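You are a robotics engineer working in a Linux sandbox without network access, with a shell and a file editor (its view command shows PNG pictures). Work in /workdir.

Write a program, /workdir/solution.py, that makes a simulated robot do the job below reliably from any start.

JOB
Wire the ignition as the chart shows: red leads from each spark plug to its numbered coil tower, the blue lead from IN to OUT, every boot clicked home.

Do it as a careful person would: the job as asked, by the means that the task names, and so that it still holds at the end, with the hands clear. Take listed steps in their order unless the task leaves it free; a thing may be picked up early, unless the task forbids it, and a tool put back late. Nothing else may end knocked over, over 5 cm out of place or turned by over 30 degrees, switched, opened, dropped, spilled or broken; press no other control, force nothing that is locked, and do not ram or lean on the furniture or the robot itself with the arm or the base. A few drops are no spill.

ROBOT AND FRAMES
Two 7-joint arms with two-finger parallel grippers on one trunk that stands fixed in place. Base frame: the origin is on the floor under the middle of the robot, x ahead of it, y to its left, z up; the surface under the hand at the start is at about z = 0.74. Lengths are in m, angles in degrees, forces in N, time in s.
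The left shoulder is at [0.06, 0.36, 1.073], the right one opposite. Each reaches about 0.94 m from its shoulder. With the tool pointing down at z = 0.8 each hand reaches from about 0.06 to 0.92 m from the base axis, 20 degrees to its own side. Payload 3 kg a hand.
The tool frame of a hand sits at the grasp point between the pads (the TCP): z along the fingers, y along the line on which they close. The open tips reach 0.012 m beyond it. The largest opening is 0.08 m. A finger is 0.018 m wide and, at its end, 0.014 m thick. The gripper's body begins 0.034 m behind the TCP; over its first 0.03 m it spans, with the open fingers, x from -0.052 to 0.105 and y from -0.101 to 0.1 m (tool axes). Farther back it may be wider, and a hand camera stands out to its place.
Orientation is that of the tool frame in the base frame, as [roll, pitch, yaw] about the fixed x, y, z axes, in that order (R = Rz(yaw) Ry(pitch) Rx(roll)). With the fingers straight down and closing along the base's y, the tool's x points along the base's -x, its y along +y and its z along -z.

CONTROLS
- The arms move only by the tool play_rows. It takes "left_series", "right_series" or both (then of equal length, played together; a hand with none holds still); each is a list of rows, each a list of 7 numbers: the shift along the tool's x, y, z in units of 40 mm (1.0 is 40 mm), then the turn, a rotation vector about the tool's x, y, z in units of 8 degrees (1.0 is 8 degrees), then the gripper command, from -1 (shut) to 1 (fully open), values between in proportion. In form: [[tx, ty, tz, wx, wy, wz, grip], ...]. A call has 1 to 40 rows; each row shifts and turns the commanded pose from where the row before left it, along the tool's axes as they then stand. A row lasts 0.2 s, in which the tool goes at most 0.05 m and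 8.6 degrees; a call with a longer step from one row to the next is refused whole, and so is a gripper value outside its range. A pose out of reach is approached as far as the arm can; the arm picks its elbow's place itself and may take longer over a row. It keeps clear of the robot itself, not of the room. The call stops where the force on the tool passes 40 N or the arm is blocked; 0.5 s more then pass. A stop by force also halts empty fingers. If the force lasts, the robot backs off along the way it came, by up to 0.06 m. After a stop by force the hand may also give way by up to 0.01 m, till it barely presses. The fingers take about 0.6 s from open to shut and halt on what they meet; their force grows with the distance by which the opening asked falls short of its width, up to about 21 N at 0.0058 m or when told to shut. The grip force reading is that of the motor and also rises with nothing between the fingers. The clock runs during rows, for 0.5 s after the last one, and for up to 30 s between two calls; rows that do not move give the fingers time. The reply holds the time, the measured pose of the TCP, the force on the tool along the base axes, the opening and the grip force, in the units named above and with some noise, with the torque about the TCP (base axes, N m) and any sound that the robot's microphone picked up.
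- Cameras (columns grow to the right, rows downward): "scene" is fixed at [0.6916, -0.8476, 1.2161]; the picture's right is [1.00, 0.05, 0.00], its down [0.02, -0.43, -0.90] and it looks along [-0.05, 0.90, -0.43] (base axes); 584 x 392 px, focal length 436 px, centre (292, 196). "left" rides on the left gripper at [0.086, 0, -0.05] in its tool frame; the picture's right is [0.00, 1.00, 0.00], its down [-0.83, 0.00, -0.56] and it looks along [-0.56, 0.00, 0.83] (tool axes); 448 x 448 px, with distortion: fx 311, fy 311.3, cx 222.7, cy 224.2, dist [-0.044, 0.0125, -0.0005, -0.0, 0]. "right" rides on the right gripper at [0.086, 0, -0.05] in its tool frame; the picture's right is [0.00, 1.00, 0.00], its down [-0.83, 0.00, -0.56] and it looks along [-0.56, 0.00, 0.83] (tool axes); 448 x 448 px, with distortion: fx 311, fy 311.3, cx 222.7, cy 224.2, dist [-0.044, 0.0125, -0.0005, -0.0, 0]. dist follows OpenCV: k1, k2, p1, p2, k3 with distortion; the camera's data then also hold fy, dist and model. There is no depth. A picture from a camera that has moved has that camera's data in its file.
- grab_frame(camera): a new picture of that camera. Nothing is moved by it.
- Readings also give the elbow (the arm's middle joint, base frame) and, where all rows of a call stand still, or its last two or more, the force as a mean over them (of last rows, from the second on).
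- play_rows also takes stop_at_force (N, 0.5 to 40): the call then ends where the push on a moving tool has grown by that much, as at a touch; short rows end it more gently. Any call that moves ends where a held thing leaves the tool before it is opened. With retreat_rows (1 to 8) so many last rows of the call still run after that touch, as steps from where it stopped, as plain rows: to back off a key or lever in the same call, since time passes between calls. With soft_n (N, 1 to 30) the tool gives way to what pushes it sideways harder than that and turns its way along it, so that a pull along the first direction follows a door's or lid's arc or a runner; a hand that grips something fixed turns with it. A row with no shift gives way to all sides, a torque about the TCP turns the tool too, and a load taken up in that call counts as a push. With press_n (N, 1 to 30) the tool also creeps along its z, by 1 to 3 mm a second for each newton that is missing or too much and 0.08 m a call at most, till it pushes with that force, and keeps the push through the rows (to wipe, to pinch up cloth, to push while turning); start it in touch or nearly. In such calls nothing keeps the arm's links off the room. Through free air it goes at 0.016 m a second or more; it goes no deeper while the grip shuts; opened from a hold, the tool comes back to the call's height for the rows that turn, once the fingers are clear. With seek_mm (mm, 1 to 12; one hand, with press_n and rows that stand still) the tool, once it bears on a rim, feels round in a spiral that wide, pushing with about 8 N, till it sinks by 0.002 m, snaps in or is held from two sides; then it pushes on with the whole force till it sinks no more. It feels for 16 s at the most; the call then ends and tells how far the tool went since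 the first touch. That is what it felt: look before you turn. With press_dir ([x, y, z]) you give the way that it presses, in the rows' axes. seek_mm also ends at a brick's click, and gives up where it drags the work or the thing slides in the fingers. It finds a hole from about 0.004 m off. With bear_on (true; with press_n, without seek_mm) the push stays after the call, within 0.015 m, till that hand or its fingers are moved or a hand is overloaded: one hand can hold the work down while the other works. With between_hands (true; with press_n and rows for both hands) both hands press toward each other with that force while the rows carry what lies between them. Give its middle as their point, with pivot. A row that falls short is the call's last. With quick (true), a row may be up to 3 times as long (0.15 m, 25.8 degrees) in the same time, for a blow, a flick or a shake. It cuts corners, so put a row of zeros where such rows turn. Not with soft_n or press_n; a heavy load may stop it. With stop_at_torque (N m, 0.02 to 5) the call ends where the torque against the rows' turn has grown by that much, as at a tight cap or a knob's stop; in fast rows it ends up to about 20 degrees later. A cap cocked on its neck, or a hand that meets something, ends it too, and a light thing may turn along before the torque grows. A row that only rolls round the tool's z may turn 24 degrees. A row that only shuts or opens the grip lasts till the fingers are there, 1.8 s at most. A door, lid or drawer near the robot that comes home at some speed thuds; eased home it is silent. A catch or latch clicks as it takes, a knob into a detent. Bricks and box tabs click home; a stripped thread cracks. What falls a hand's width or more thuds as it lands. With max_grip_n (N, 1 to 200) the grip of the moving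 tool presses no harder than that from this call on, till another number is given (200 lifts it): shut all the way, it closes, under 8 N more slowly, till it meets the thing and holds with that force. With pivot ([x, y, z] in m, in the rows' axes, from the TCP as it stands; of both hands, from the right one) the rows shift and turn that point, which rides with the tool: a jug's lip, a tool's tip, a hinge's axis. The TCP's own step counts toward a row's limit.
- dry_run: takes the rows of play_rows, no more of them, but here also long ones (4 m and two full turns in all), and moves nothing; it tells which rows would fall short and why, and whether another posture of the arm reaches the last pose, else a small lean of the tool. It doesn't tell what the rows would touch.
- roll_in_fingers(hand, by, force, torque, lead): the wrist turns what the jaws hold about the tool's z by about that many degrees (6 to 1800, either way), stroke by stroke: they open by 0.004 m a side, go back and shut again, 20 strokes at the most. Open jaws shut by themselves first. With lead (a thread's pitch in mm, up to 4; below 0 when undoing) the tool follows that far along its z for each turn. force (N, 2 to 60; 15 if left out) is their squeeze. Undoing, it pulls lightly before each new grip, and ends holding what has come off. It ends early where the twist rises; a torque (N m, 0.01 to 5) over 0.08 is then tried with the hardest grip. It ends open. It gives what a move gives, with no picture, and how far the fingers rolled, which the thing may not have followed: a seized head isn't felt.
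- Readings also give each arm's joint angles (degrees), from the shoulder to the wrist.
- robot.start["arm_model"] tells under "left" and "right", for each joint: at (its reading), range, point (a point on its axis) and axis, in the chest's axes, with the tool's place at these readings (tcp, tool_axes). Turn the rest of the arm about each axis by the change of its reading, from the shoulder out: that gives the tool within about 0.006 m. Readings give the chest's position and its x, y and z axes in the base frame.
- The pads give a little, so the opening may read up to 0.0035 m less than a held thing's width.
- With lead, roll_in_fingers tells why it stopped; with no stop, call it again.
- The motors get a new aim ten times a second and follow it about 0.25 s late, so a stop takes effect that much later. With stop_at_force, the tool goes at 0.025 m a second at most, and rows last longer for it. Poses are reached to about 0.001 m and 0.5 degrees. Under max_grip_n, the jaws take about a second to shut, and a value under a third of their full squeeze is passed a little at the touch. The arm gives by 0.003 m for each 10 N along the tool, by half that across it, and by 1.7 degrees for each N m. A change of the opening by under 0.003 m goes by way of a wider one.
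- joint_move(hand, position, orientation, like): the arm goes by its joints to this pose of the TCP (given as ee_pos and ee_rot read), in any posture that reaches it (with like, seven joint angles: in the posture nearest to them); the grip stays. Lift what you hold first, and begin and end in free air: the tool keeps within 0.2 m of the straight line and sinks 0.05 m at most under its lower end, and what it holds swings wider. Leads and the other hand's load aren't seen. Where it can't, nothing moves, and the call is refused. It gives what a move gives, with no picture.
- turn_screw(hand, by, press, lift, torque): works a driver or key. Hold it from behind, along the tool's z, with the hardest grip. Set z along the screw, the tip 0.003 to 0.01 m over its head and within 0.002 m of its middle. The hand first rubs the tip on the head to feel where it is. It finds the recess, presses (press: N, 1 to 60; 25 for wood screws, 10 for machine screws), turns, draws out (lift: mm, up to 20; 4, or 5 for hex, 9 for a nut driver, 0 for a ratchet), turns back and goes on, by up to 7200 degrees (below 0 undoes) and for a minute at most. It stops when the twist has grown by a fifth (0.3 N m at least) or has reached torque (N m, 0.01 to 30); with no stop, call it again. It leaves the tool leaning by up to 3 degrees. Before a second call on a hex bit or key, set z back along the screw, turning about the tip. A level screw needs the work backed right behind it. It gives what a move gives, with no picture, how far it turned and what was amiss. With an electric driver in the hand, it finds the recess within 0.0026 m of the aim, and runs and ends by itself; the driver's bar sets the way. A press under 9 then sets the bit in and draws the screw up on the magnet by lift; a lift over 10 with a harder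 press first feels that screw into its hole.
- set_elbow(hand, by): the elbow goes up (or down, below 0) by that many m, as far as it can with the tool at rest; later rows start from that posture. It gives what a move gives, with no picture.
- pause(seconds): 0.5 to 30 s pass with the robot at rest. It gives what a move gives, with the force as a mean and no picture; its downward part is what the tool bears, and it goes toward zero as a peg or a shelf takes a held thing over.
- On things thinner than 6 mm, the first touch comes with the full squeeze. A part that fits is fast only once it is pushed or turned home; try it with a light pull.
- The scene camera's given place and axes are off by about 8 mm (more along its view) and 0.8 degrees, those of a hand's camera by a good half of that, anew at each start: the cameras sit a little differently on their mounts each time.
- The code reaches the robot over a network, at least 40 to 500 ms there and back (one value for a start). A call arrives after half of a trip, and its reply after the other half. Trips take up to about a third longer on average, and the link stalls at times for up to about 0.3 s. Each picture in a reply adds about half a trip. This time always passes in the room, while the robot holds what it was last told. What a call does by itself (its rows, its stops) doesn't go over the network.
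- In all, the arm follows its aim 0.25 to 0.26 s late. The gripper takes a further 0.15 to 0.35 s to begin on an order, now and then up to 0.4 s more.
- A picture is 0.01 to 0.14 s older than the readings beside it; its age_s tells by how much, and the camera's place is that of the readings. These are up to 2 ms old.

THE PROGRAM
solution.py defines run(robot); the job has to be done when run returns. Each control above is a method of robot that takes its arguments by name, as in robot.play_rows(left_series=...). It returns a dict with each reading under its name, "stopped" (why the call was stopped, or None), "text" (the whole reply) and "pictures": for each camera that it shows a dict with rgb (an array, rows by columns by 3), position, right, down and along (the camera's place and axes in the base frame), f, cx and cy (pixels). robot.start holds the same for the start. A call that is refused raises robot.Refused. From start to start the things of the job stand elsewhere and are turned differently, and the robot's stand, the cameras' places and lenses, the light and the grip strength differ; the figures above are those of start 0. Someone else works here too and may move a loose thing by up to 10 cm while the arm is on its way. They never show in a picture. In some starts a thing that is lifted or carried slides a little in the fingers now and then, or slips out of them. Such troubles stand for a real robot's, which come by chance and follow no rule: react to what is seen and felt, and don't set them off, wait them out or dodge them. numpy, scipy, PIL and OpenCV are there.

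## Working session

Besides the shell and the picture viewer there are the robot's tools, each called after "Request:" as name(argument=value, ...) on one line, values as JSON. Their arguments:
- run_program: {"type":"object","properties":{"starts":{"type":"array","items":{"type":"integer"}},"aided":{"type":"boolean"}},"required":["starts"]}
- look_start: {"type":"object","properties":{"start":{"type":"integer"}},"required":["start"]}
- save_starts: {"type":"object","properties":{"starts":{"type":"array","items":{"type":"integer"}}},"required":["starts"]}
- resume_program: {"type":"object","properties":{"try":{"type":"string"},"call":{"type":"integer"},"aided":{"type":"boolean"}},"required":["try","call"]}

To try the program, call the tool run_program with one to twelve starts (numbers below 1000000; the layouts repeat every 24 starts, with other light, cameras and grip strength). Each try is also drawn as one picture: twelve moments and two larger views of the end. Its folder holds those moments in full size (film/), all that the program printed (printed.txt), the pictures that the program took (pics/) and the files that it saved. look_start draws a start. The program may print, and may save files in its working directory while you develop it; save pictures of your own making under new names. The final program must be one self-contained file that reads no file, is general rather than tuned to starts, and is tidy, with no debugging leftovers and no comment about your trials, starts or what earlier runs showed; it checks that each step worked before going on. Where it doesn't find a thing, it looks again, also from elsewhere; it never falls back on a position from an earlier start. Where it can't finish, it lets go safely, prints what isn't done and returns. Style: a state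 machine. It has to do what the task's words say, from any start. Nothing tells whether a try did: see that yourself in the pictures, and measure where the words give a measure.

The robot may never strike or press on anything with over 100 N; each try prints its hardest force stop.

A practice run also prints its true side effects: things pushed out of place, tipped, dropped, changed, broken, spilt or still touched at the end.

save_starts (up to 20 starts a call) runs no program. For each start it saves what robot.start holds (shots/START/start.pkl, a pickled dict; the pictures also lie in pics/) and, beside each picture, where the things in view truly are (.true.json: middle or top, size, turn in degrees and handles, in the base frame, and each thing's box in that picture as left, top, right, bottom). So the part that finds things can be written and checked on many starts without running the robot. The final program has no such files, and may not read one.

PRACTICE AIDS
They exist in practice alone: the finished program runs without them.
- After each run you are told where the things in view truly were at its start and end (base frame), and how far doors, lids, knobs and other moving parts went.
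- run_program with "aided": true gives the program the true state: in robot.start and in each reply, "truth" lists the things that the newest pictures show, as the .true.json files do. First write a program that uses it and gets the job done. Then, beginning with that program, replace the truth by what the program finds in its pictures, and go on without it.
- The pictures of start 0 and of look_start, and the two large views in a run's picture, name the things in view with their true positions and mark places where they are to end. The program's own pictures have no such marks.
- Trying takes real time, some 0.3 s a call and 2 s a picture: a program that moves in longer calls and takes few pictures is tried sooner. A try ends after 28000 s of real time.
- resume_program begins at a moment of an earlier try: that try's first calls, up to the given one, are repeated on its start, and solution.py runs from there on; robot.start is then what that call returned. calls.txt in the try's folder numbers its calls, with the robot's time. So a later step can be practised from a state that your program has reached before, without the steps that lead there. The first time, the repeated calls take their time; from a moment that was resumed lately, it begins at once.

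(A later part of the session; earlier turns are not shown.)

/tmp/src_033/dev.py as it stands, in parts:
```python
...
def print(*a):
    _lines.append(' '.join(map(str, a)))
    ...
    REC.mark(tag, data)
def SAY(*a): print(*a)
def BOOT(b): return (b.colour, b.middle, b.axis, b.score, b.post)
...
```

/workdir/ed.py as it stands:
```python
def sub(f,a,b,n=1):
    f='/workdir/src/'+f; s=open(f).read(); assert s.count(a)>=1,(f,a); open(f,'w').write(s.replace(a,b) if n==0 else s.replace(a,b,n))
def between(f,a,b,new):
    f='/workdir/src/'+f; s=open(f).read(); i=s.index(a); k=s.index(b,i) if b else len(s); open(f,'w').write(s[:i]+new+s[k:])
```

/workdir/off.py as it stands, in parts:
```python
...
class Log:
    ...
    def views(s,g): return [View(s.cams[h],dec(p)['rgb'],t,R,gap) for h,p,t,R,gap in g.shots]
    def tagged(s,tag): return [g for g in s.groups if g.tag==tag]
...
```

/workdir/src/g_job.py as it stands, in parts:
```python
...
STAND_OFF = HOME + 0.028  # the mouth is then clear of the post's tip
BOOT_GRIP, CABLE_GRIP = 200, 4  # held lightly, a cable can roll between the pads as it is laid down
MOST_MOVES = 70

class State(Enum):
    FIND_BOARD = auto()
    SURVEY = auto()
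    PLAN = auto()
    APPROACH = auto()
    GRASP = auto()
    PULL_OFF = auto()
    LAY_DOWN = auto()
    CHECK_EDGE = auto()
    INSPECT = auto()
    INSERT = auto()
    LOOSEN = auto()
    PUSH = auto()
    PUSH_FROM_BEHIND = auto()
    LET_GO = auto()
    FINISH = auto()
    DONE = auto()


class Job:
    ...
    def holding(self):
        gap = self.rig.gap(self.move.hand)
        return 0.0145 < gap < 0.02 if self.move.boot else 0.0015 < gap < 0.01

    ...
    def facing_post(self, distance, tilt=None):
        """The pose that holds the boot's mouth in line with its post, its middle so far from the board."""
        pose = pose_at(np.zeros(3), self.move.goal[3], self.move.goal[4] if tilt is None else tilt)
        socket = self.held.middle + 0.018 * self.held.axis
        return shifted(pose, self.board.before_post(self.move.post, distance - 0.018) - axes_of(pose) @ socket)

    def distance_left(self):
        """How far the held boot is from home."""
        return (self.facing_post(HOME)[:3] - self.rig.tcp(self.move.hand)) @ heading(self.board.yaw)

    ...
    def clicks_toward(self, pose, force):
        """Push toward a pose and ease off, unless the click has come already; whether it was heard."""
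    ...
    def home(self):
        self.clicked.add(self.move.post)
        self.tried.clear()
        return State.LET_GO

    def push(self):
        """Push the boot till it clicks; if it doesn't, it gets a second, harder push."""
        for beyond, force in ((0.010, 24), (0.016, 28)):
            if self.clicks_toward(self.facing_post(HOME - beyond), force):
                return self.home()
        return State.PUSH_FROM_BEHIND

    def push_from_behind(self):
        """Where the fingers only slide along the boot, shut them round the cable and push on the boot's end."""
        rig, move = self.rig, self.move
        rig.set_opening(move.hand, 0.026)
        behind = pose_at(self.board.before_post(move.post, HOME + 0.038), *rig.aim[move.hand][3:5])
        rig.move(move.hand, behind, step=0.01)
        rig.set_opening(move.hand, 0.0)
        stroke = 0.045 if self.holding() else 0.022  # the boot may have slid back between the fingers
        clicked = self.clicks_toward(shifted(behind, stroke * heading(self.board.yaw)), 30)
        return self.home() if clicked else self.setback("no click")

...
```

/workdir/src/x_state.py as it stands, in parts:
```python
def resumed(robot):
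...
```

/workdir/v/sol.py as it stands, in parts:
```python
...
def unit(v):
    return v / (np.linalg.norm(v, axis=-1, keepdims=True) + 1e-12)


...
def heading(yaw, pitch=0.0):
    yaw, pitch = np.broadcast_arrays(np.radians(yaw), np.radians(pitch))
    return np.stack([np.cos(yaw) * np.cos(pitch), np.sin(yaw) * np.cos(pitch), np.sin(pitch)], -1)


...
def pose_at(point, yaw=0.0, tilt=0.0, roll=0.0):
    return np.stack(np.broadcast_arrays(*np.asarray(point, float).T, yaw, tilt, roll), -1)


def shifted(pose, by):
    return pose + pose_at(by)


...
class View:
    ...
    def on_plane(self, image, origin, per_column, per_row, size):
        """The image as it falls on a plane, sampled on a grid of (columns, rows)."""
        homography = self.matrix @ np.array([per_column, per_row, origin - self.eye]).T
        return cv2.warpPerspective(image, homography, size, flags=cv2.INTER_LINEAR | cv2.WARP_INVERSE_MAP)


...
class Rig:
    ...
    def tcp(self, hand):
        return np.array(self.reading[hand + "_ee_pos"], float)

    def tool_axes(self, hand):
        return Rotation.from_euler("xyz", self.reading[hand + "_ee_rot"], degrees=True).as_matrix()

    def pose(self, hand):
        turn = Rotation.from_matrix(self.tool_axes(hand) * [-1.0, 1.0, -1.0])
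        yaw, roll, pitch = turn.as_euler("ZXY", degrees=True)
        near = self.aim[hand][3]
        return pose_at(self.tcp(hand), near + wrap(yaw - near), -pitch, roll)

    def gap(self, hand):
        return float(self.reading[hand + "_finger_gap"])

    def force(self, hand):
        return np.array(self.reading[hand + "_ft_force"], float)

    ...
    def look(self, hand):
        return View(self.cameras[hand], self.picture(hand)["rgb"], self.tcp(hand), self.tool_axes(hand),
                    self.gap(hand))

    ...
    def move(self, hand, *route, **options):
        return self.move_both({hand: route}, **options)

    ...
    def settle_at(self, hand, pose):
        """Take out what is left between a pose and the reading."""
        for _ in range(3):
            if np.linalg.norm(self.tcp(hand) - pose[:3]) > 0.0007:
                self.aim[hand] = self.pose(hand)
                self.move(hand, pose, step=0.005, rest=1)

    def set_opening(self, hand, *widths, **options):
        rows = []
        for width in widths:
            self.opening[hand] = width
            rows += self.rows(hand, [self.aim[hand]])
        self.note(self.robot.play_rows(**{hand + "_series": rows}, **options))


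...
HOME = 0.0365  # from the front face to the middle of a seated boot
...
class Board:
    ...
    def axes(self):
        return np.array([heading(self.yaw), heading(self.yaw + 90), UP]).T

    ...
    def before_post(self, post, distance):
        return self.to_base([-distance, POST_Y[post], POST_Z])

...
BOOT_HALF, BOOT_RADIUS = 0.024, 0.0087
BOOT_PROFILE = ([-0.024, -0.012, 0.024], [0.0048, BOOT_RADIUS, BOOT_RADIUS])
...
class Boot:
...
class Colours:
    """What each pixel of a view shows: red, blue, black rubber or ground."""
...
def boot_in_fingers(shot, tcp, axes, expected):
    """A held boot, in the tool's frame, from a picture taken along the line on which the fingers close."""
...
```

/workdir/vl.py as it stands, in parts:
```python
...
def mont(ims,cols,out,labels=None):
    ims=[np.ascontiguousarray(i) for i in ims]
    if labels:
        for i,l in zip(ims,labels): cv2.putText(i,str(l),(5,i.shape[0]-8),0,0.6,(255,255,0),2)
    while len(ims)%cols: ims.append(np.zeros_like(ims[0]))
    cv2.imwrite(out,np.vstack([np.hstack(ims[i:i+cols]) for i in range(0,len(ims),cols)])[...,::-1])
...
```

```bash
cd /workdir && cat runs/034*/say.txt
```

```text
start [ 0.7862 -0.3088  0.7978 -0.0356  5.1001 -0.3984] [-2.  -0.2  0.6] [-0.01, 0.0, -0.03] 0.0164 [] 
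      truth {'centre': [0.788, -0.224, 0.795], 'yaw': -90.0, 'tilt': 90, 'foot_top_z': [0.784, 0.806]}
      truth {'centre': [0.788, -0.309, 0.792], 'yaw': -88.0, 'tilt': 98, 'foot_top_z': [0.778, 0.806]}
push24 [ 0.7867 -0.3091  0.7981 -0.0157  4.5    -0.1994] [-5.7  1.4  0.7] [-0.04, 0.05, 0.05] 0.0164 [] stopped in row 11 (right hand): the forc
      truth {'centre': [0.788, -0.224, 0.795], 'yaw': -90.0, 'tilt': 90, 'foot_top_z': [0.784, 0.806]}
      truth {'centre': [0.788, -0.309, 0.793], 'yaw': -88.0, 'tilt': 97, 'foot_top_z': [0.779, 0.806]}
[]
press15 [ 0.7867 -0.3093  0.7981 -0.0235  4.5001 -0.2991] [-15.1  -0.1   2.1] [0.01, 0.1, 0.01] 0.0164 [] 
      truth {'centre': [0.788, -0.224, 0.795], 'yaw': -90.0, 'tilt': 90, 'foot_top_z': [0.784, 0.806]}
      truth {'centre': [0.788, -0.309, 0.792], 'yaw': -88.0, 'tilt': 97, 'foot_top_z': [0.779, 0.806]}
[]
press22 [ 0.7869 -0.3092  0.7981 -0.0225  4.3001 -0.2992] [-22.2   0.    4.6] [0.0, 0.17, -0.03] 0.0164 [] 
      truth {'centre': [0.788, -0.224, 0.795], 'yaw': -90.0, 'tilt': 90, 'foot_top_z': [0.784, 0.806]}
      truth {'centre': [0.788, -0.309, 0.792], 'yaw': -88.0, 'tilt': 97, 'foot_top_z': [0.779, 0.806]}
[]
press30 [ 0.787  -0.3092  0.7982 -0.0209  4.0001 -0.2993] [-29.6   0.8   6.7] [0.03, 0.24, -0.04] 0.0164 [] 
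      truth {'centre': [0.788, -0.224, 0.795], 'yaw': -90.0, 'tilt': 90, 'foot_top_z': [0.784, 0.806]}
      truth {'centre': [0.788, -0.309, 0.793], 'yaw': -88.0, 'tilt': 97, 'foot_top_z': [0.779, 0.806]}
END []
```

```bash
cd /workdir && cat > src/x_stuck.py <<'E'

def run(robot):
    job = resumed(robot); rig = job.rig; m = job.move; h = m.hand; m.post = 9
    def truth(tag):
        rig.look('right')
        print(tag, np.round(rig.pose(h), 4), rig.force(h), rig.reading[h + '_moment'], rig.gap(h), rig.sounds, (rig.reading['stopped'] or '')[:18],
          [(t['centre'], t['yaw'], t['tilt']) for t in REC.truth or [] if 'boot' in t['name'] and np.linalg.norm(np.subtract(t['centre'], rig.tcp(h))) < 0.04])
    truth('start')
    start = rig.aim[h]
    for dz in (1, 2, 3, 4, 5, 6, 7):
        if 'snap' in rig.sounds: break
        rig.move(h, shifted(start, [-0.002, 0, dz * 1e-3]), step=0.002)
        truth('  back%d' % dz)
        rig.move(h, shifted(start, [0.010, 0, dz * 1e-3]), step=0.001, stop_at_force=24)
        truth('push%d' % dz)
    print('END', rig.sounds)
E
python build.py x_state.py x_stuck.py; grep -n "def boot_in_fingers" -A32 src/d_leads.py; grep -n "^class Boot" -A45 src/d_leads.py; grep -n "def search_boot" -B45 -A22 src/d_leads.py
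```

```text
1747 lines
368:def boot_in_fingers(shot, tcp, axes, expected):
369-    """A held boot, in the tool's frame, from a picture taken along the line on which the fingers close."""
370-    pixel, corner = 0.0005, np.array([-0.052, 0.0, -0.046])
371-    layers = shot.view.on_plane(shot.rubber[expected.colour], tcp + axes @ corner, axes[:, 0] * pixel,
372-                                axes[:, 2] * pixel, (209, 209))
373-    x, z = np.meshgrid(corner[0] + pixel * np.arange(209), corner[2] + pixel * np.arange(209))
374-    open_view = (((np.abs(x) > 0.0115) | (z > 0.018)) & (z > -0.022)).astype(np.float32)
375-    evidence = (layers[..., 0] + layers[..., 1] - layers[..., 2]) * open_view
376-    u, v = np.meshgrid(*[pixel * np.arange(-64, 65)] * 2)
377-    middles = np.dstack([x, 0 * x, z])[64:-64, 64:-64]
378-    strayed = np.linalg.norm(middles - expected.middle, axis=-1)
379-    fits = []
380-    for turn in range(-60, 61):
381-        axis = Rotation.from_euler("y", turn, degrees=True).apply(expected.axis)
382-        along, across = u * axis[0] + v * axis[2], u * axis[2] - v * axis[0]
383-        inward = np.minimum(BOOT_HALF - np.abs(along), np.interp(along, *BOOT_PROFILE) - np.abs(across))
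384-        shape = ramp(inward, -pixel, pixel)
385-        stencil = shape - 0.5 * (1 - shape) * ramp(inward, -0.004, -0.003)
386-        match = cv2.matchTemplate(evidence, stencil, cv2.TM_CCORR)
387-        most = cv2.matchTemplate(open_view, abs(stencil), cv2.TM_CCORR)
388-        scores = match / most - 5.0 * strayed - 0.001 * abs(turn)
389-        best = np.unravel_index(np.argmax(scores), scores.shape)
390-        fits.append(Boot(expected.colour, middles[best], axis, float(scores[best])))
391-    return max(fits, key=lambda boot: boot.score)
392-
393-
394-def cable_shift(shot, lead, pose):
395-    """How far to the side of its traced course the cable lies at a grasp, and whether it is seen there at all."""
396-    piece = lead.path[np.linalg.norm(lead.path - pose[:3], axis=1) < 0.016]
397-    shifts = np.outer(np.linspace(-0.009, 0.009, 37), heading(pose[3] + 90))
398-    cover = sample(shot.cable[lead.colour], shot.view.pixels(piece + shifts[:, None])).mean(axis=1)
399-    return cover ** 2 @ shifts / (cover @ cover + 1e-6), cover.max() > 0.7
16:class Boot:
17-    colour: str  # of its lead
18-    middle: np.ndarray
19-    axis: np.ndarray  # toward the mouth
20-    score: float = 0.0  # how well it is seen
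21-    post: int = None
22-
23-    @property
24-    def tail(self):
25-        return self.middle - BOOT_HALF * self.axis
26-
27-    @property
28-    def yaw(self):
29-        return yaw_of(self.axis)
30-
31-    @property
32-    def pitch(self):
33-        return np.degrees(np.arcsin(self.axis[2]))
34-
35-    def spine(self):
36-        return self.middle + np.outer(np.linspace(-0.016, 0.018, 7), self.axis)
37-
38-
39-@dataclass(eq=False)
40-class Lead:
41-    ends: tuple
42-    path: np.ndarray  # from the tail of the first end to that of the second
43-    cost: float  # how badly that course fits the pictures
44-
45-    @property
46-    def colour(self):
47-        return self.ends[0].colour
48-
49-    @property
50-    def loose(self):
51-        return [end for end in self.ends if end.post is None]
52-
53-    def partner(self, boot):
54-        return self.ends[boot is self.ends[0]]
55-
56-    def path_from(self, boot):
57-        return self.path if boot is self.ends[0] else self.path[::-1]
58-
59-    @property
60-    def bend(self):
61-        return self.path[len(self.path) // 2]
145-        self.corner = np.array([TABLE_FRONT - 0.16, TABLE_Y[0] - 0.04, TABLE_Z - 0.024])
146-        size = (int(-self.corner[0] / VOXEL) + 10, int((TABLE_Y[1] - TABLE_Y[0] + 0.08) / VOXEL))
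147-        ahead, left, _ = board.axes.T * VOXEL
148-        self.unseen = unseen
149-        self.values = np.empty((int((height + 0.024) / VOXEL), size[1], size[0]), np.float32)
150-        for level in range(len(self.values)):
151-            origin = board.to_base(self.corner + UP * VOXEL * level)
152-            total = sum(view.on_plane(image, origin, ahead, left, size) for view, image in zip(views, images))
153-            self.values[level] = (total[..., 0] + 0.15 * unseen) / (total[..., 1] + 0.15)
154-
155-    def at(self, points):
156-        index = (self.board.to_local(points) - self.corner) / VOXEL
157-        return ndimage.map_coordinates(self.values, index.T[::-1], order=1, cval=self.unseen)
158-
159-    def point(self, index):
160-        return self.board.to_base(self.corner + index[..., ::-1] * VOXEL)
161-
162-
163-def boot_scores(shots, colour, middles, axes):
164-    """How well boots at these places and along these axes explain the pictures; about 1 at best."""
165-    stations = np.linspace(-0.021, 0.021, 8)
166-    radii = np.interp(stations, *BOOT_PROFILE)[:, None]
167-    axes, middles = axes[:, None], middles[:, None]
168-    spine = middles + axes * stations[:, None]
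169-    stub = middles - axes * np.array([0.028, 0.032, 0.036])[:, None]
170-    total, weight = 0.0, 0.25
171-    for shot in shots:
172-        view = shot.view
173-        sight = unit(middles - view.eye)
174-        across = unit(np.cross(axes, sight))
175-        onward = np.cross(sight, across)
176-        rim = unit(onward - axes * (onward * axes).sum(-1, keepdims=True))
177-        arc = np.radians([-50.0, -17.0, 17.0, 50.0])[:, None]
178-        lip = middles + axes * BOOT_HALF + (rim * np.cos(arc) + across * np.sin(arc)) * (BOOT_RADIUS - 0.0005)
179-        outline = np.concatenate([spine + across * radii, spine - across * radii, lip], axis=1)
180-        outward = np.concatenate([across.repeat(8, 1), -across.repeat(8, 1), onward.repeat(4, 1)], axis=1)
181-        inner = sample(shot.rubber[colour], view.pixels(np.concatenate([outline - 0.0018 * outward, spine], 1)))
182-        outer = sample(shot.rubber[colour], view.pixels(outline + 0.0018 * outward))
183-        cable = sample(shot.cable[colour], view.pixels(stub)).mean(axis=1)
184-        body = (inner[..., 0] + inner[..., 1] - inner[..., 2]).mean(axis=1) - 0.7 * outer[..., 0].mean(axis=1)
185-        total = total + 0.8 * body + 0.3 * cable
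186-        weight = weight + inner[..., 2].mean(axis=1)
187-    return total / weight + np.zeros(len(middles))
188-
189-
190:def search_boot(shots, boot, spread, rounds):
191-    """A narrowing random search round a boot; spread is for x, y, z, yaw and pitch."""
192-    random = np.random.default_rng(0)
193-    best, scatter = np.array([*boot.middle, boot.yaw, boot.pitch]), np.diag(np.square(spread))
194-    for _ in range(rounds):
195-        trials = random.multivariate_normal(best, scatter, 80)
196-        trials[0] = best
197-        floor = TABLE_Z + BOOT_RADIUS + 0.016 * np.abs(np.sin(np.radians(trials[:, 4])))
198-        trials[:, 2] = np.maximum(trials[:, 2], floor)
199-        scores = boot_scores(shots, boot.colour, trials[:, :3], heading(trials[:, 3], trials[:, 4]))
200-        top = np.argsort(-scores)[:10]
201-        scatter = 0.2 * scatter + 0.8 * (trials[top] - best).T @ (trials[top] - best) / len(top)
202-        best = trials[top[:5]].mean(axis=0)
203-    return Boot(boot.colour, best[:3], heading(best[3], best[4]), float(scores[top[:5]].mean()))
204-
205-
206-def refine_boot(shots, boot):
207-    """The best fit near a boot: flat on the table, unless a raised one fits clearly better."""
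208-    shots = [shot for shot in shots if sample(shot.valid, shot.view.pixels(boot.spine())).any()]
209-    lying = Boot(boot.colour, np.array([*boot.middle[:2], TABLE_Z + BOOT_RADIUS]), heading(boot.yaw))
210-    lying = search_boot(shots, lying, [0.004, 0.004, 0.0, 12.0, 0.0], 7)
211-    if lying.score > 0.88:
212-        return lying
```

Request:
resume_program(try="033_start4816", call=560, aided=true)

```text
start 4816: the program ran to its end; ended at 1369 s after 15 calls; force stops 0; side effects: ig wire b is still touched; picture: runs/035_start4816/film.png
truly, at the start (base frame, m): red lead middle [0.62, 0.147, 0.744]; black lead boot middle [0.582, 0.266, 0.749], turned 1.0 degrees; black lead boot middle [0.654, 0.267, 0.749], turned 1.0 degrees; red lead middle [0.732, -0.172, 0.753]; black lead boot middle [0.651, -0.079, 0.749], turned 24.0 degrees; black lead boot middle [0.717, -0.05, 0.749], turned 24.0 degrees; red lead middle [0.618, -0.175, 0.744]; black lead boot middle [0.558, -0.285, 0.749], turned 168.0 degrees; black lead boot middle [0.628, -0.3, 0.749], turned 168.0 degrees; red lead middle [0.752, 0.272, 0.744]; black lead boot middle [0.696, 0.161, 0.749], turned 170.0 degrees; black lead boot middle [0.767, 0.148, 0.749], turned 170.0 degrees; blue lead middle [0.697, -0.325, 0.744]; blue lead boot middle [0.699, -0.225, 0.749], turned -22.0 degrees; blue lead boot middle [0.766, -0.252, 0.749], turned -22.0 degrees
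truly, at the end (base frame, m): red lead middle [0.691, -0.047, 0.775]; black lead boot middle [0.788, 0.086, 0.795], turned -90.0 degrees; black lead boot middle [0.788, -0.179, 0.795], turned -90.0 degrees; red lead middle [0.693, 0.005, 0.779]; black lead boot middle [0.788, 0.146, 0.795], turned -90.0 degrees; black lead boot middle [0.788, -0.134, 0.795], turned -90.0 degrees; red lead middle [0.671, -0.03, 0.782]; black lead boot middle [0.788, -0.089, 0.795], turned -90.0 degrees; black lead boot middle [0.788, 0.026, 0.795], turned -90.0 degrees; red lead middle [0.686, 0.08, 0.778]; black lead boot middle [0.788, -0.044, 0.795], turned -90.0 degrees; black lead boot middle [0.788, 0.206, 0.795], turned -90.0 degrees; blue lead middle [0.696, -0.265, 0.78]; blue lead boot middle [0.788, -0.224, 0.795], turned -90.0 degrees; blue lead boot middle [0.788, -0.309, 0.795], turned -90.0 degrees; wiring chart middle [1.095, -0.021, 0.873], turned -89.0 degrees
END ['snap'] real 19 cpu 1
```

```bash
cd /workdir && cat runs/035*/say.txt
```

```text
start [ 0.7862 -0.3088  0.7978 -0.0356  5.1001 -0.3984] [-2.  -0.2  0.6] [-0.01, 0.0, -0.03] 0.0164 []  [([0.788, -0.309, 0.792], -88.0, 98)]
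  back1 [ 0.7844 -0.3091  0.7983 -0.0349  5.0001 -0.3985] [ 1.4  1.9 -2. ] [0.05, 0.05, 0.02] 0.0164 []  [([0.786, -0.309, 0.793], -88.0, 98)]
push1 [ 0.7867 -0.3091  0.7981 -0.016   4.6    -0.1994] [-4.9  0.3  0.5] [0.0, 0.07, 0.01] 0.0164 [] stopped in row 12  [([0.788, -0.309, 0.793], -88.0, 97)]
  back2 [ 0.7853 -0.3091  0.7983  0.0564  5.0002 -0.4981] [ 0.7  1.5 -7.7] [-0.03, 0.1, 0.05] 0.0164 []  [([0.787, -0.309, 0.793], -88.0, 98)]
push2 [ 0.7863 -0.3089  0.7982 -0.0335  4.8001 -0.3986] [-4.7 -0.9 -2.3] [0.01, 0.08, -0.01] 0.0164 [] stopped in row 12  [([0.788, -0.309, 0.793], -88.0, 98)]
  back3 [ 0.7857 -0.3092  0.7998 -0.0185  5.3    -0.1991] [ -0.3   0.7 -10.2] [0.01, 0.27, -0.03] 0.0165 []  [([0.787, -0.309, 0.795], -89.0, 93)]
push3 [ 0.7871 -0.3091  0.8004  0.0564  5.0002 -0.4981] [-4.8  0.1 -3. ] [0.0, 0.03, -0.05] 0.0164 ['snap'] stopped in row 11  [([0.788, -0.309, 0.795], -90.0, 90)]
END ['snap']
```

```bash
cd /workdir && cat ed.py && python - <<'E'
import re
p='src/g_job.py'; s=open(p).read()
old=s[s.index('    def push(self):'):s.index('    def push_from_behind(self):')]
new='''    def push(self):
        return self.home() if self.clicks_toward(self.facing_post(HOME - 0.010), 24) else State.ROCK

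    def rock(self):
        """A boot that sits cocked on its post won't click: work its tail up, down and sideways, pushing each time."""
        for aside, up in ROCKING:
            offset = self.board.axes @ [0.0, aside, up]
            eased = self.facing_post(HOME + self.distance_left() + 0.002)
            self.rig.move(self.move.hand, shifted(eased, offset), step=0.001, stop_at_force=12)
            SAY('  rock', aside, up, self.rig.force(self.move.hand))
            if not self.holding():
                break
            if self.clicks_toward(shifted(self.facing_post(HOME - 0.016), offset), 24):
                return self.home()
        return State.PUSH_FROM_BEHIND

'''
s=s.replace(old,new).replace('    PUSH_FROM_BEHIND = auto()','    ROCK = auto()\n    PUSH_FROM_BEHIND = auto()')
s=s.replace('MOST_MOVES = 70','ROCKING = 0.002 * np.array([(0, 1), (0, 2), (0, 3), (0, -1), (0, -2), (1.5, 0), (-1.5, 0)])  # aside and up\nMOST_MOVES = 70')
open(p,'w').write(s)
E
cat > src/x_stuck.py <<'E'

def run(robot):
    job = resumed(robot); rig = job.rig; m = job.move; h = m.hand; m.post = 9; m.boot = m.lead.ends[0]
    def truth(tag):
        rig.look('right')
        t = min([t for t in REC.truth or [] if 'boot' in t['name']], key=lambda t: np.linalg.norm(np.subtract(t['centre'], rig.tcp(h))))
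        print(tag, np.round(rig.pose(h), 4).tolist(), rig.force(h), rig.gap(h), rig.sounds, t['centre'], t['yaw'], t['tilt'])
        R = rig.tool_axes(h)
        return Boot('blue', (t['centre'] - rig.tcp(h)) @ R * [1, 0, 1], unit(heading(t['yaw'] + 90, t['tilt'] - 90) @ R * [1, 0, 1]))
    def go(state):
        while state is not State.LET_GO and state is not State.PUSH_FROM_BEHIND:
            state = getattr(job, state.name.lower())(); truth('    ->' + state.name)
    job.held = truth('start'); m.goal[4] = 5
    go(State.PUSH)
    for yaw, lean, dy, dz in ((0, 7, 0, 0), (0, 23, 0, 0), (7, 15, 0, 0), (-7, 15, 0, 0), (5, 21, 0, 0), (-5, 9, 0, 0), (0, 15, 0.0025, 0), (0, 15, 0, 0.003), (0, 19, 0, 0)):
        if 'snap' not in rig.sounds: break
        rig.set_opening(h, 0.026)
        p = pose_at(job.board.before_post(9, HOME) + [-0.001, 0.0005, 0.005], 0, 15)
        rig.move(h, p, rest=2); rig.settle_at(h, p); rig.set_opening(h, 0.015, 0.0)
        rig.move(h, shifted(p, [-0.03, 0, 0]), step=0.003)
        job.held = truth('CASE %s' % ((yaw, lean, dy, dz),)); rig.sounds.clear()
        job.held.middle = job.held.middle - np.array([0, dy, dz]) @ rig.tool_axes(h)
        m.goal[3], m.goal[4] = yaw, lean
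        p = job.facing_post(STAND_OFF); rig.move(h, p, rest=2); rig.settle_at(h, p)
        rig.move(h, job.facing_post(HOME), step=0.002, stop_at_force=6)
        truth('  in %.1f' % (job.distance_left() * 1e3))
        if job.distance_left() > 0.009:
            rig.move(h, p); job.held = truth('  again'); m.goal[3], m.goal[4] = 0, job.held.pitch
            p = job.facing_post(STAND_OFF); rig.move(h, p, rest=2); rig.settle_at(h, p)
            rig.move(h, job.facing_post(HOME), step=0.002, stop_at_force=6)
        go(State.PUSH)
    print('END', rig.sounds)
E
python build.py x_state.py x_stuck.py
```

```text
def sub(f,a,b,n=1):
    f='/workdir/src/'+f; s=open(f).read(); assert s.count(a)>=1,(f,a); open(f,'w').write(s.replace(a,b) if n==0 else s.replace(a,b,n))
def between(f,a,b,new):
    f='/workdir/src/'+f; s=open(f).read(); i=s.index(a); k=s.index(b,i) if b else len(s); open(f,'w').write(s[:i]+new+s[k:])
1774 lines
```

Request:
resume_program(try="033_start4816", call=560, aided=true)

```text
start 4816: the program ran to its end; ended at 1484 s after 76 calls; force stops 0; side effects: ig wire b is still touched; picture: runs/036_start4816/film.png
truly, at the start (base frame, m): red lead middle [0.62, 0.147, 0.744]; black lead boot middle [0.582, 0.266, 0.749], turned 1.0 degrees; black lead boot middle [0.654, 0.267, 0.749], turned 1.0 degrees; red lead middle [0.732, -0.172, 0.753]; black lead boot middle [0.651, -0.079, 0.749], turned 24.0 degrees; black lead boot middle [0.717, -0.05, 0.749], turned 24.0 degrees; red lead middle [0.618, -0.175, 0.744]; black lead boot middle [0.558, -0.285, 0.749], turned 168.0 degrees; black lead boot middle [0.628, -0.3, 0.749], turned 168.0 degrees; red lead middle [0.752, 0.272, 0.744]; black lead boot middle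 [0.696, 0.161, 0.749], turned 170.0 degrees; black lead boot middle [0.767, 0.148, 0.749], turned 170.0 degrees; blue lead middle [0.697, -0.325, 0.744]; blue lead boot middle [0.699, -0.225, 0.749], turned -22.0 degrees; blue lead boot middle [0.766, -0.252, 0.749], turned -22.0 degrees
truly, at the end (base frame, m): red lead middle [0.691, -0.047, 0.775]; black lead boot middle [0.788, 0.086, 0.795], turned -90.0 degrees; black lead boot middle [0.788, -0.179, 0.795], turned -90.0 degrees; red lead middle [0.693, 0.005, 0.779]; black lead boot middle [0.788, 0.146, 0.795], turned -90.0 degrees; black lead boot middle [0.788, -0.134, 0.795], turned -90.0 degrees; red lead middle [0.671, -0.03, 0.782]; black lead boot middle [0.788, -0.089, 0.795], turned -90.0 degrees; black lead boot middle [0.788, 0.026, 0.795], turned -90.0 degrees; red lead middle [0.686, 0.08, 0.778]; black lead boot middle [0.788, -0.044, 0.795], turned -90.0 degrees; black lead boot middle [0.788, 0.206, 0.795], turned -90.0 degrees; blue lead middle [0.697, -0.265, 0.774]; blue lead boot middle [0.788, -0.224, 0.795], turned -90.0 degrees; blue lead boot middle [0.788, -0.309, 0.793], turned -87.0 degrees; wiring chart middle [1.095, -0.021, 0.873], turned -89.0 degrees
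END [] real 134 cpu 1
```

```bash
cd /workdir && cat runs/036*/say.txt
```

```text
start [0.7862, -0.3088, 0.7978, -0.0356, 5.1001, -0.3984] [-2.  -0.2  0.6] 0.0164 [] [0.788, -0.309, 0.792] -88.0 98
  push 24 -0.7 0.0164 [-2.6  1.8  0.5] []
    ->ROCK [0.7865, -0.3091, 0.798, -0.0085, 4.9, -0.0996] [-2.6  0.2 -1.6] 0.0164 [] [0.788, -0.309, 0.793] -88.0 98
  rock 0.0 0.002 [ 2.   1.4 -7.1]
  push 24 -0.6 0.0164 [-4.8  3.1 -4. ] []
  rock 0.0 0.004 [-4.4  2.4 -2. ]
    ->LET_GO [0.787, -0.3088, 0.8, -0.0256, 4.9001, -0.2989] [-4.4  2.4 -2. ] 0.0164 ['snap'] [0.788, -0.309, 0.794] -89.0 92
CASE (0, 7, 0, 0) [0.7562, -0.3089, 0.7995, -0.1266, 15.4, -0.0964] [-0.3  0.6  0.2] 0.0167 ['snap', 'pop'] [0.758, -0.309, 0.795] -90.0 90
  in 1.2 [0.7854, -0.3096, 0.8025, 0.4, 6.9, 0.0] [-2.9  1.9 -2.2] 0.0167 [] [0.787, -0.309, 0.798] -92.0 81
  push 24 0.2 0.0167 [-3.2  0.7 -0.3] []
    ->ROCK [0.7865, -0.3095, 0.8025, 0.4, 6.5, 0.0] [-6.4  1.7 -1.7] 0.0167 [] [0.788, -0.309, 0.798] -92.0 81
  rock 0.0 0.002 [-0.9  0.1 -8.2]
  push 24 -0.2 0.0167 [-5.4  0.6 -3.9] []
  rock 0.0 0.004 [ -0.4   0.9 -10.1]
  push 24 0.0 0.0167 [-5.8  0.2 -4.5] []
  rock 0.0 0.006 [-3.7  0.3 -4.6]
  push 24 0.0 0.0167 [-4.9  1.2 -3.1] []
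  rock 0.0 -0.002 [0.1 1.5 1.2]
  push 24 -0.1 0.0167 [-3.5  2.5  3.4] []
  rock 0.0 -0.004 [-0.7  1.8  6.3]
  push 24 -1.1 0.0167 [-2.4  2.   1.8] ['snap']
    ->LET_GO [0.7876, -0.309, 0.7994, -0.1634, 7.0001, 0.2978] [0.7 2.5 0.4] 0.0167 ['snap'] [0.788, -0.309, 0.795] -90.0 90
CASE (0, 23, 0, 0) [0.7577, -0.3089, 0.8011, 0.2, 15.1, 0.0] [-0.3 -0.2  0.5] 0.0167 ['snap', 'pop'] [0.759, -0.309, 0.796] -90.0 90
  in 0.3 [0.7854, -0.3093, 0.7973, 0.1, 23.0, 0.0] [-2.4  2.8  0.9] 0.0167 [] [0.787, -0.309, 0.792] -87.0 98
  push 24 -0.3 0.0167 [-5.8  0.8  2.1] []
    ->ROCK [0.786, -0.3093, 0.7974, 0.2765, 22.5001, 0.1848] [-5.8  1.   1.9] 0.0167 [] [0.788, -0.309, 0.793] -87.0 97
  rock 0.0 0.002 [0.2 3.2 0. ]
  push 24 -0.1 0.0167 [-1.   0.9 -1.2] []
  rock 0.0 0.004 [ 2.1  4.5 -4.8]
  push 24 -0.1 0.0167 [-4.8  1.9 -0.2] []
  rock 0.0 0.006 [ 3.8  0.5 -7.8]
  push 24 -0.9 0.0167 [-5.9 -0.7 -0.5] []
  rock 0.0 -0.002 [-4.4  0.8 -0.3]
  push 24 -0.6 0.0167 [-9.5 -0.3 -0.2] []
  rock 0.0 -0.004 [-6.3 -0.6  3.8]
  push 24 -0.5 0.0167 [-9.6  0.  -0.2] []
  rock 0.003 0.0 [-4.6 -2.4  0.4]
  push 24 -0.6 0.0167 [-9.3 -2.4 -1.5] []
  rock -0.003 0.0 [-6.   2.  -0.3]
  push 24 -0.7 0.0167 [-9.   0.7 -0.8] []
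    ->PUSH_FROM_BEHIND [0.7863, -0.3094, 0.7978, 0.6569, 23.1005, 0.3679] [-9.6  2.2  0.1] 0.0167 [] [0.788, -0.309, 0.793] -87.0 97
END []
```

```bash
cd /workdir && python - <<'E'
from ed import *
between('g_job.py','    def rock(self):','    def push_from_behind(self):','''    def rock(self):
        """A boot that sits cocked on its post won't click: work its tail up, down and sideways, pushing each time."""
        rig, hand = self.rig, self.move.hand
        for aside, up in ROCKING:
            offset = self.board.axes @ [0.0, aside, up]
            eased = shifted(self.facing_post(HOME + self.distance_left() + 0.002), offset)
            rig.move(hand, shifted(rig.aim[hand], -0.002 * heading(self.board.yaw)))
            rig.set_opening(hand, 0.0, 0.0, 0.0, max_grip_n=LIGHT_GRIP)
            rig.move(hand, eased, step=0.001, stop_at_force=12)
            rig.settle_at(hand, eased)
            SAY('  rock', aside, up, rig.force(hand), rig.reading[hand + '_grasp_force'], PROBE())
            rig.set_opening(hand, 0.0, 0.0, 0.0, max_grip_n=FIRM_GRIP)
            if not self.holding():
                break
            if self.clicks_toward(shifted(self.facing_post(HOME - 0.016), offset), 24):
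                return self.home()
        return State.PUSH_FROM_BEHIND

''')
sub('g_job.py','BOOT_GRIP','FIRM_GRIP',0); sub('g_job.py','CABLE_GRIP','LIGHT_GRIP',0)
sub('g_job.py','# held lightly, a cable can roll between the pads as it is laid down','# held lightly, a cable or boot can turn between the pads')
between('g_job.py','ROCKING =','MOST_MOVES','ROCKING = 0.0017 * np.array([(0, 1), (0, 2), (0, -1), (0, -2), (1, 0), (-1, 0)])  # aside and up\n')
sub('dev.py','def SAY(*a)','def PROBE(): return ""\ndef SAY(*a)')
sub('x_stuck.py',"    def go(state):","""    global PROBE
    def PROBE():
        rig.look('right')
        t = min([t for t in REC.truth or [] if 'boot' in t['name']], key=lambda t: np.linalg.norm(np.subtract(t['centre'], rig.tcp(h))))
        return rig.tcp(h).tolist(), t['centre'], t['yaw'], t['tilt']
    def go(state):""")
E
python build.py x_state.py x_stuck.py
cat > t_4816.py <<'E'
from off import *
ims=[];lab=[]
for run in ('033_start4816','033_start4820','033_start4821'):
  L=Log(run)
  for g in L.tagged('inspect')[-2:]:
    v=L.views(g)[0]; hand,held,tcp,axes=g.data; e=Boot(*held); shot=Colours(v,L.board)
    pixel, corner = 0.00025, np.array([-0.045, 0.0, -0.02])
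    a=(tcp + axes @ corner, axes[:, 0] * pixel, axes[:, 2] * pixel, (360, 200))
    rgb=v.on_plane(v.rgb,*a).astype(np.uint8); lay=v.on_plane(shot.rubber[e.colour],*a)
    ev=np.dstack([np.clip((lay[...,0]+lay[...,1]-lay[...,2])*127+128,0,255).astype(np.uint8)]*3)
    b=boot_in_fingers(shot,tcp,axes,e)
    for bb,c in ((b,(0,255,0)),(e,(255,0,0))):
        s=np.linspace(-BOOT_HALF,BOOT_HALF,20); r=np.interp(s,*BOOT_PROFILE); n=np.array([bb.axis[2],0,-bb.axis[0]])
        P=np.vstack([bb.middle+np.outer(s,bb.axis)+np.outer(r,n),(bb.middle+np.outer(s,bb.axis)-np.outer(r,n))[::-1]])
        for im in (rgb,ev): cv2.polylines(im,[((P-corner)[:,::2]/pixel).astype(np.int32)],True,c,1)
    ims+= [rgb,ev]; lab+=['%s %.2f %.0f'%(run[9:],b.score,b.pitch-e.pitch),'']
mont(ims,4,'v/a.png',lab)
E
python t_4816.py
```

```text
1785 lines
```

Request:
resume_program(try="033_start4816", call=560, aided=true)

```text
start 4816: the program ran to its end; ended at 1557 s after 149 calls; force stops 0; side effects: ig wire b is still touched; picture: runs/037_start4816/film.png
truly, at the start (base frame, m): red lead middle [0.62, 0.147, 0.744]; black lead boot middle [0.582, 0.266, 0.749], turned 1.0 degrees; black lead boot middle [0.654, 0.267, 0.749], turned 1.0 degrees; red lead middle [0.732, -0.172, 0.753]; black lead boot middle [0.651, -0.079, 0.749], turned 24.0 degrees; black lead boot middle [0.717, -0.05, 0.749], turned 24.0 degrees; red lead middle [0.618, -0.175, 0.744]; black lead boot middle [0.558, -0.285, 0.749], turned 168.0 degrees; black lead boot middle [0.628, -0.3, 0.749], turned 168.0 degrees; red lead middle [0.752, 0.272, 0.744]; black lead boot middle [0.696, 0.161, 0.749], turned 170.0 degrees; black lead boot middle [0.767, 0.148, 0.749], turned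 170.0 degrees; blue lead middle [0.697, -0.325, 0.744]; blue lead boot middle [0.699, -0.225, 0.749], turned -22.0 degrees; blue lead boot middle [0.766, -0.252, 0.749], turned -22.0 degrees
truly, at the end (base frame, m): red lead middle [0.691, -0.047, 0.775]; black lead boot middle [0.788, 0.086, 0.795], turned -90.0 degrees; black lead boot middle [0.788, -0.179, 0.795], turned -90.0 degrees; red lead middle [0.693, 0.005, 0.779]; black lead boot middle [0.788, 0.146, 0.795], turned -90.0 degrees; black lead boot middle [0.788, -0.134, 0.795], turned -90.0 degrees; red lead middle [0.671, -0.03, 0.782]; black lead boot middle [0.788, -0.089, 0.795], turned -90.0 degrees; black lead boot middle [0.788, 0.026, 0.795], turned -90.0 degrees; red lead middle [0.686, 0.08, 0.778]; black lead boot middle [0.788, -0.044, 0.795], turned -90.0 degrees; black lead boot middle [0.788, 0.206, 0.795], turned -90.0 degrees; blue lead middle [0.697, -0.27, 0.777]; blue lead boot middle [0.788, -0.224, 0.795], turned -90.0 degrees; blue lead boot middle [0.788, -0.311, 0.794], turned -82.0 degrees; wiring chart middle [1.095, -0.021, 0.873], turned -89.0 degrees
END [] real 227 cpu 1
```

```bash
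cd /workdir && cat runs/037*/say.txt | sed -E 's/\[(0\.7[0-9]*, -0\.3[0-9]*, 0\.[0-9]*), [-0-9., ]*\]/[\1]/'
```

```text
start [0.7862, -0.3088, 0.7978] [-2.  -0.2  0.6] 0.0164 [] [0.788, -0.309, 0.792] -88.0 98
  push 24 -0.7 0.0164 [-1.9  0.8 -0.2] []
    ->ROCK [0.7866, -0.3092, 0.7981] [-4.   1.6 -0.8] 0.0164 [] [0.788, -0.309, 0.793] -88.0 98
  rock 0.0 0.0017 [1. 2. 0.] 5.6 ([0.7843, -0.3093, 0.8004], [0.786, -0.309, 0.795], -90.0, 91)
  push 24 -1.1 0.0165 [1.  1.  1.5] ['snap']
    ->LET_GO [0.787, -0.309, 0.8009] [0.3 2.3 2.8] 0.0165 ['snap'] [0.788, -0.309, 0.795] -90.0 90
CASE (0, 7, 0, 0) [0.7574, -0.3089, 0.7992] [ 0.  -0.2  0.1] 0.0163 ['snap', 'pop'] [0.759, -0.309, 0.794] -90.0 90
  in 0.9 [0.786, -0.309, 0.8029] [-1.2 -0.2  0.5] 0.0163 [] [0.787, -0.309, 0.798] -92.0 82
  push 24 0.1 0.0163 [-4.6 -0.5  0.6] []
    ->ROCK [0.7868, -0.3091, 0.8029] [-5.2 -1.4  1.6] 0.0163 [] [0.788, -0.309, 0.798] -92.0 82
  rock 0.0 0.0017 [ 0.9  3.5 -4.1] 6.2 ([0.7849, -0.3093, 0.8047], [0.786, -0.309, 0.799], -94.0, 78)
  push 24 0.6 0.0163 [-4.1  3.7  0. ] []
  rock 0.0 0.0034 [ 1.6  3.3 -4.7] 6.3 ([0.7843, -0.3092, 0.8063], [0.785, -0.309, 0.8], -95.0, 76)
  push 24 0.8 0.0164 [-3.   2.6 -2.8] []
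  rock 0.0 -0.0017 [-0.1  3.2  1.2] 5.8 ([0.7842, -0.3095, 0.8016], [0.785, -0.31, 0.795], -91.0, 88)
  push 24 -0.5 0.0165 [-3.1  2.8  0.9] ['snap']
    ->LET_GO [0.7874, -0.3092, 0.8012] [-5.8  4.3  2.7] 0.0165 ['snap'] [0.788, -0.309, 0.795] -90.0 90
CASE (0, 23, 0, 0) [0.7577, -0.3091, 0.8001] [-0.2  0.3 -0.6] 0.0166 ['snap', 'pop'] [0.759, -0.309, 0.795] -90.0 90
  in 1.4 [0.7843, -0.3092, 0.7971] [-4.6 -0.1  1.4] 0.0166 [] [0.788, -0.309, 0.792] -88.0 98
  push 24 1.3 0.0166 [-5.3  0.4  1.9] []
    ->ROCK [0.7844, -0.3092, 0.7971] [-5.8  0.   1.8] 0.0166 [] [0.788, -0.309, 0.792] -88.0 98
  rock 0.0 0.0017 [0.2 0.1 1. ] 5.8 ([0.782, -0.3094, 0.7989], [0.785, -0.309, 0.794], -89.0, 92)
  push 24 0.6 0.0166 [-0.8  1.6  3.4] ['snap']
    ->LET_GO [0.7851, -0.3092, 0.8002] [-0.7  2.5  4.7] 0.0166 ['snap'] [0.788, -0.309, 0.795] -90.0 90
CASE (7, 15, 0, 0) [0.7565, -0.3096, 0.8003] [0.7 0.2 0. ] 0.0167 ['snap', 'pop'] [0.758, -0.31, 0.795] -90.0 90
  in 0.3 [0.7859, -0.3112, 0.7998] [-2.3  1.   0.7] 0.0167 [] [0.788, -0.311, 0.795] -83.0 90
  push 24 -0.0 0.0167 [-5.8 -0.5  2.1] []
    ->ROCK [0.7861, -0.3112, 0.7997] [-3.4 -1.6  1.1] 0.0167 [] [0.788, -0.311, 0.795] -83.0 90
  rock 0.0 0.0017 [ 0.9  2.  -2.8] 6.4 ([0.7843, -0.3117, 0.8025], [0.786, -0.311, 0.797], -84.0, 86)
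  push 24 0.4 0.0168 [-3.2  1.8 -1.3] []
  rock 0.0 0.0034 [ 0.6  4.7 -1.6] 6.0 ([0.7837, -0.312, 0.8048], [0.786, -0.312, 0.798], -86.0, 80)
  push 24 0.9 0.0165 [-5.8  2.6  1.6] []
  rock 0.0 -0.0017 [-0.3  4.5  1.3] 5.9 ([0.7824, -0.3122, 0.7976], [0.785, -0.312, 0.791], -79.0, 102)
  push 24 0.9 0.0167 [-3.9  1.8  1.2] []
  rock 0.0 -0.0034 [0.9 0.4 2.7] 5.8 ([0.7836, -0.3114, 0.7971], [0.786, -0.311, 0.791], -79.0, 103)
  push 24 1.2 0.0169 [-3.1  1.3  3.4] []
  rock 0.0017 0.0 [ 1.6 -6.  -1.3] 6.9 ([0.7824, -0.3108, 0.8006], [0.785, -0.311, 0.794], -83.0, 94)
  push 24 0.8 0.017 [-2.9 -3.2 -0.1] []
  rock -0.0017 0.0 [-0.5  5.1  1. ] 6.2 ([0.7834, -0.3123, 0.8008], [0.786, -0.312, 0.794], -81.0, 94)
  push 24 1.1 0.0167 [-2.4 -0.6  1.7] []
    ->PUSH_FROM_BEHIND [0.7851, -0.3114, 0.8007] [-2.8  0.1  1.4] 0.0167 [] [0.788, -0.311, 0.794] -82.0 93
END []
```

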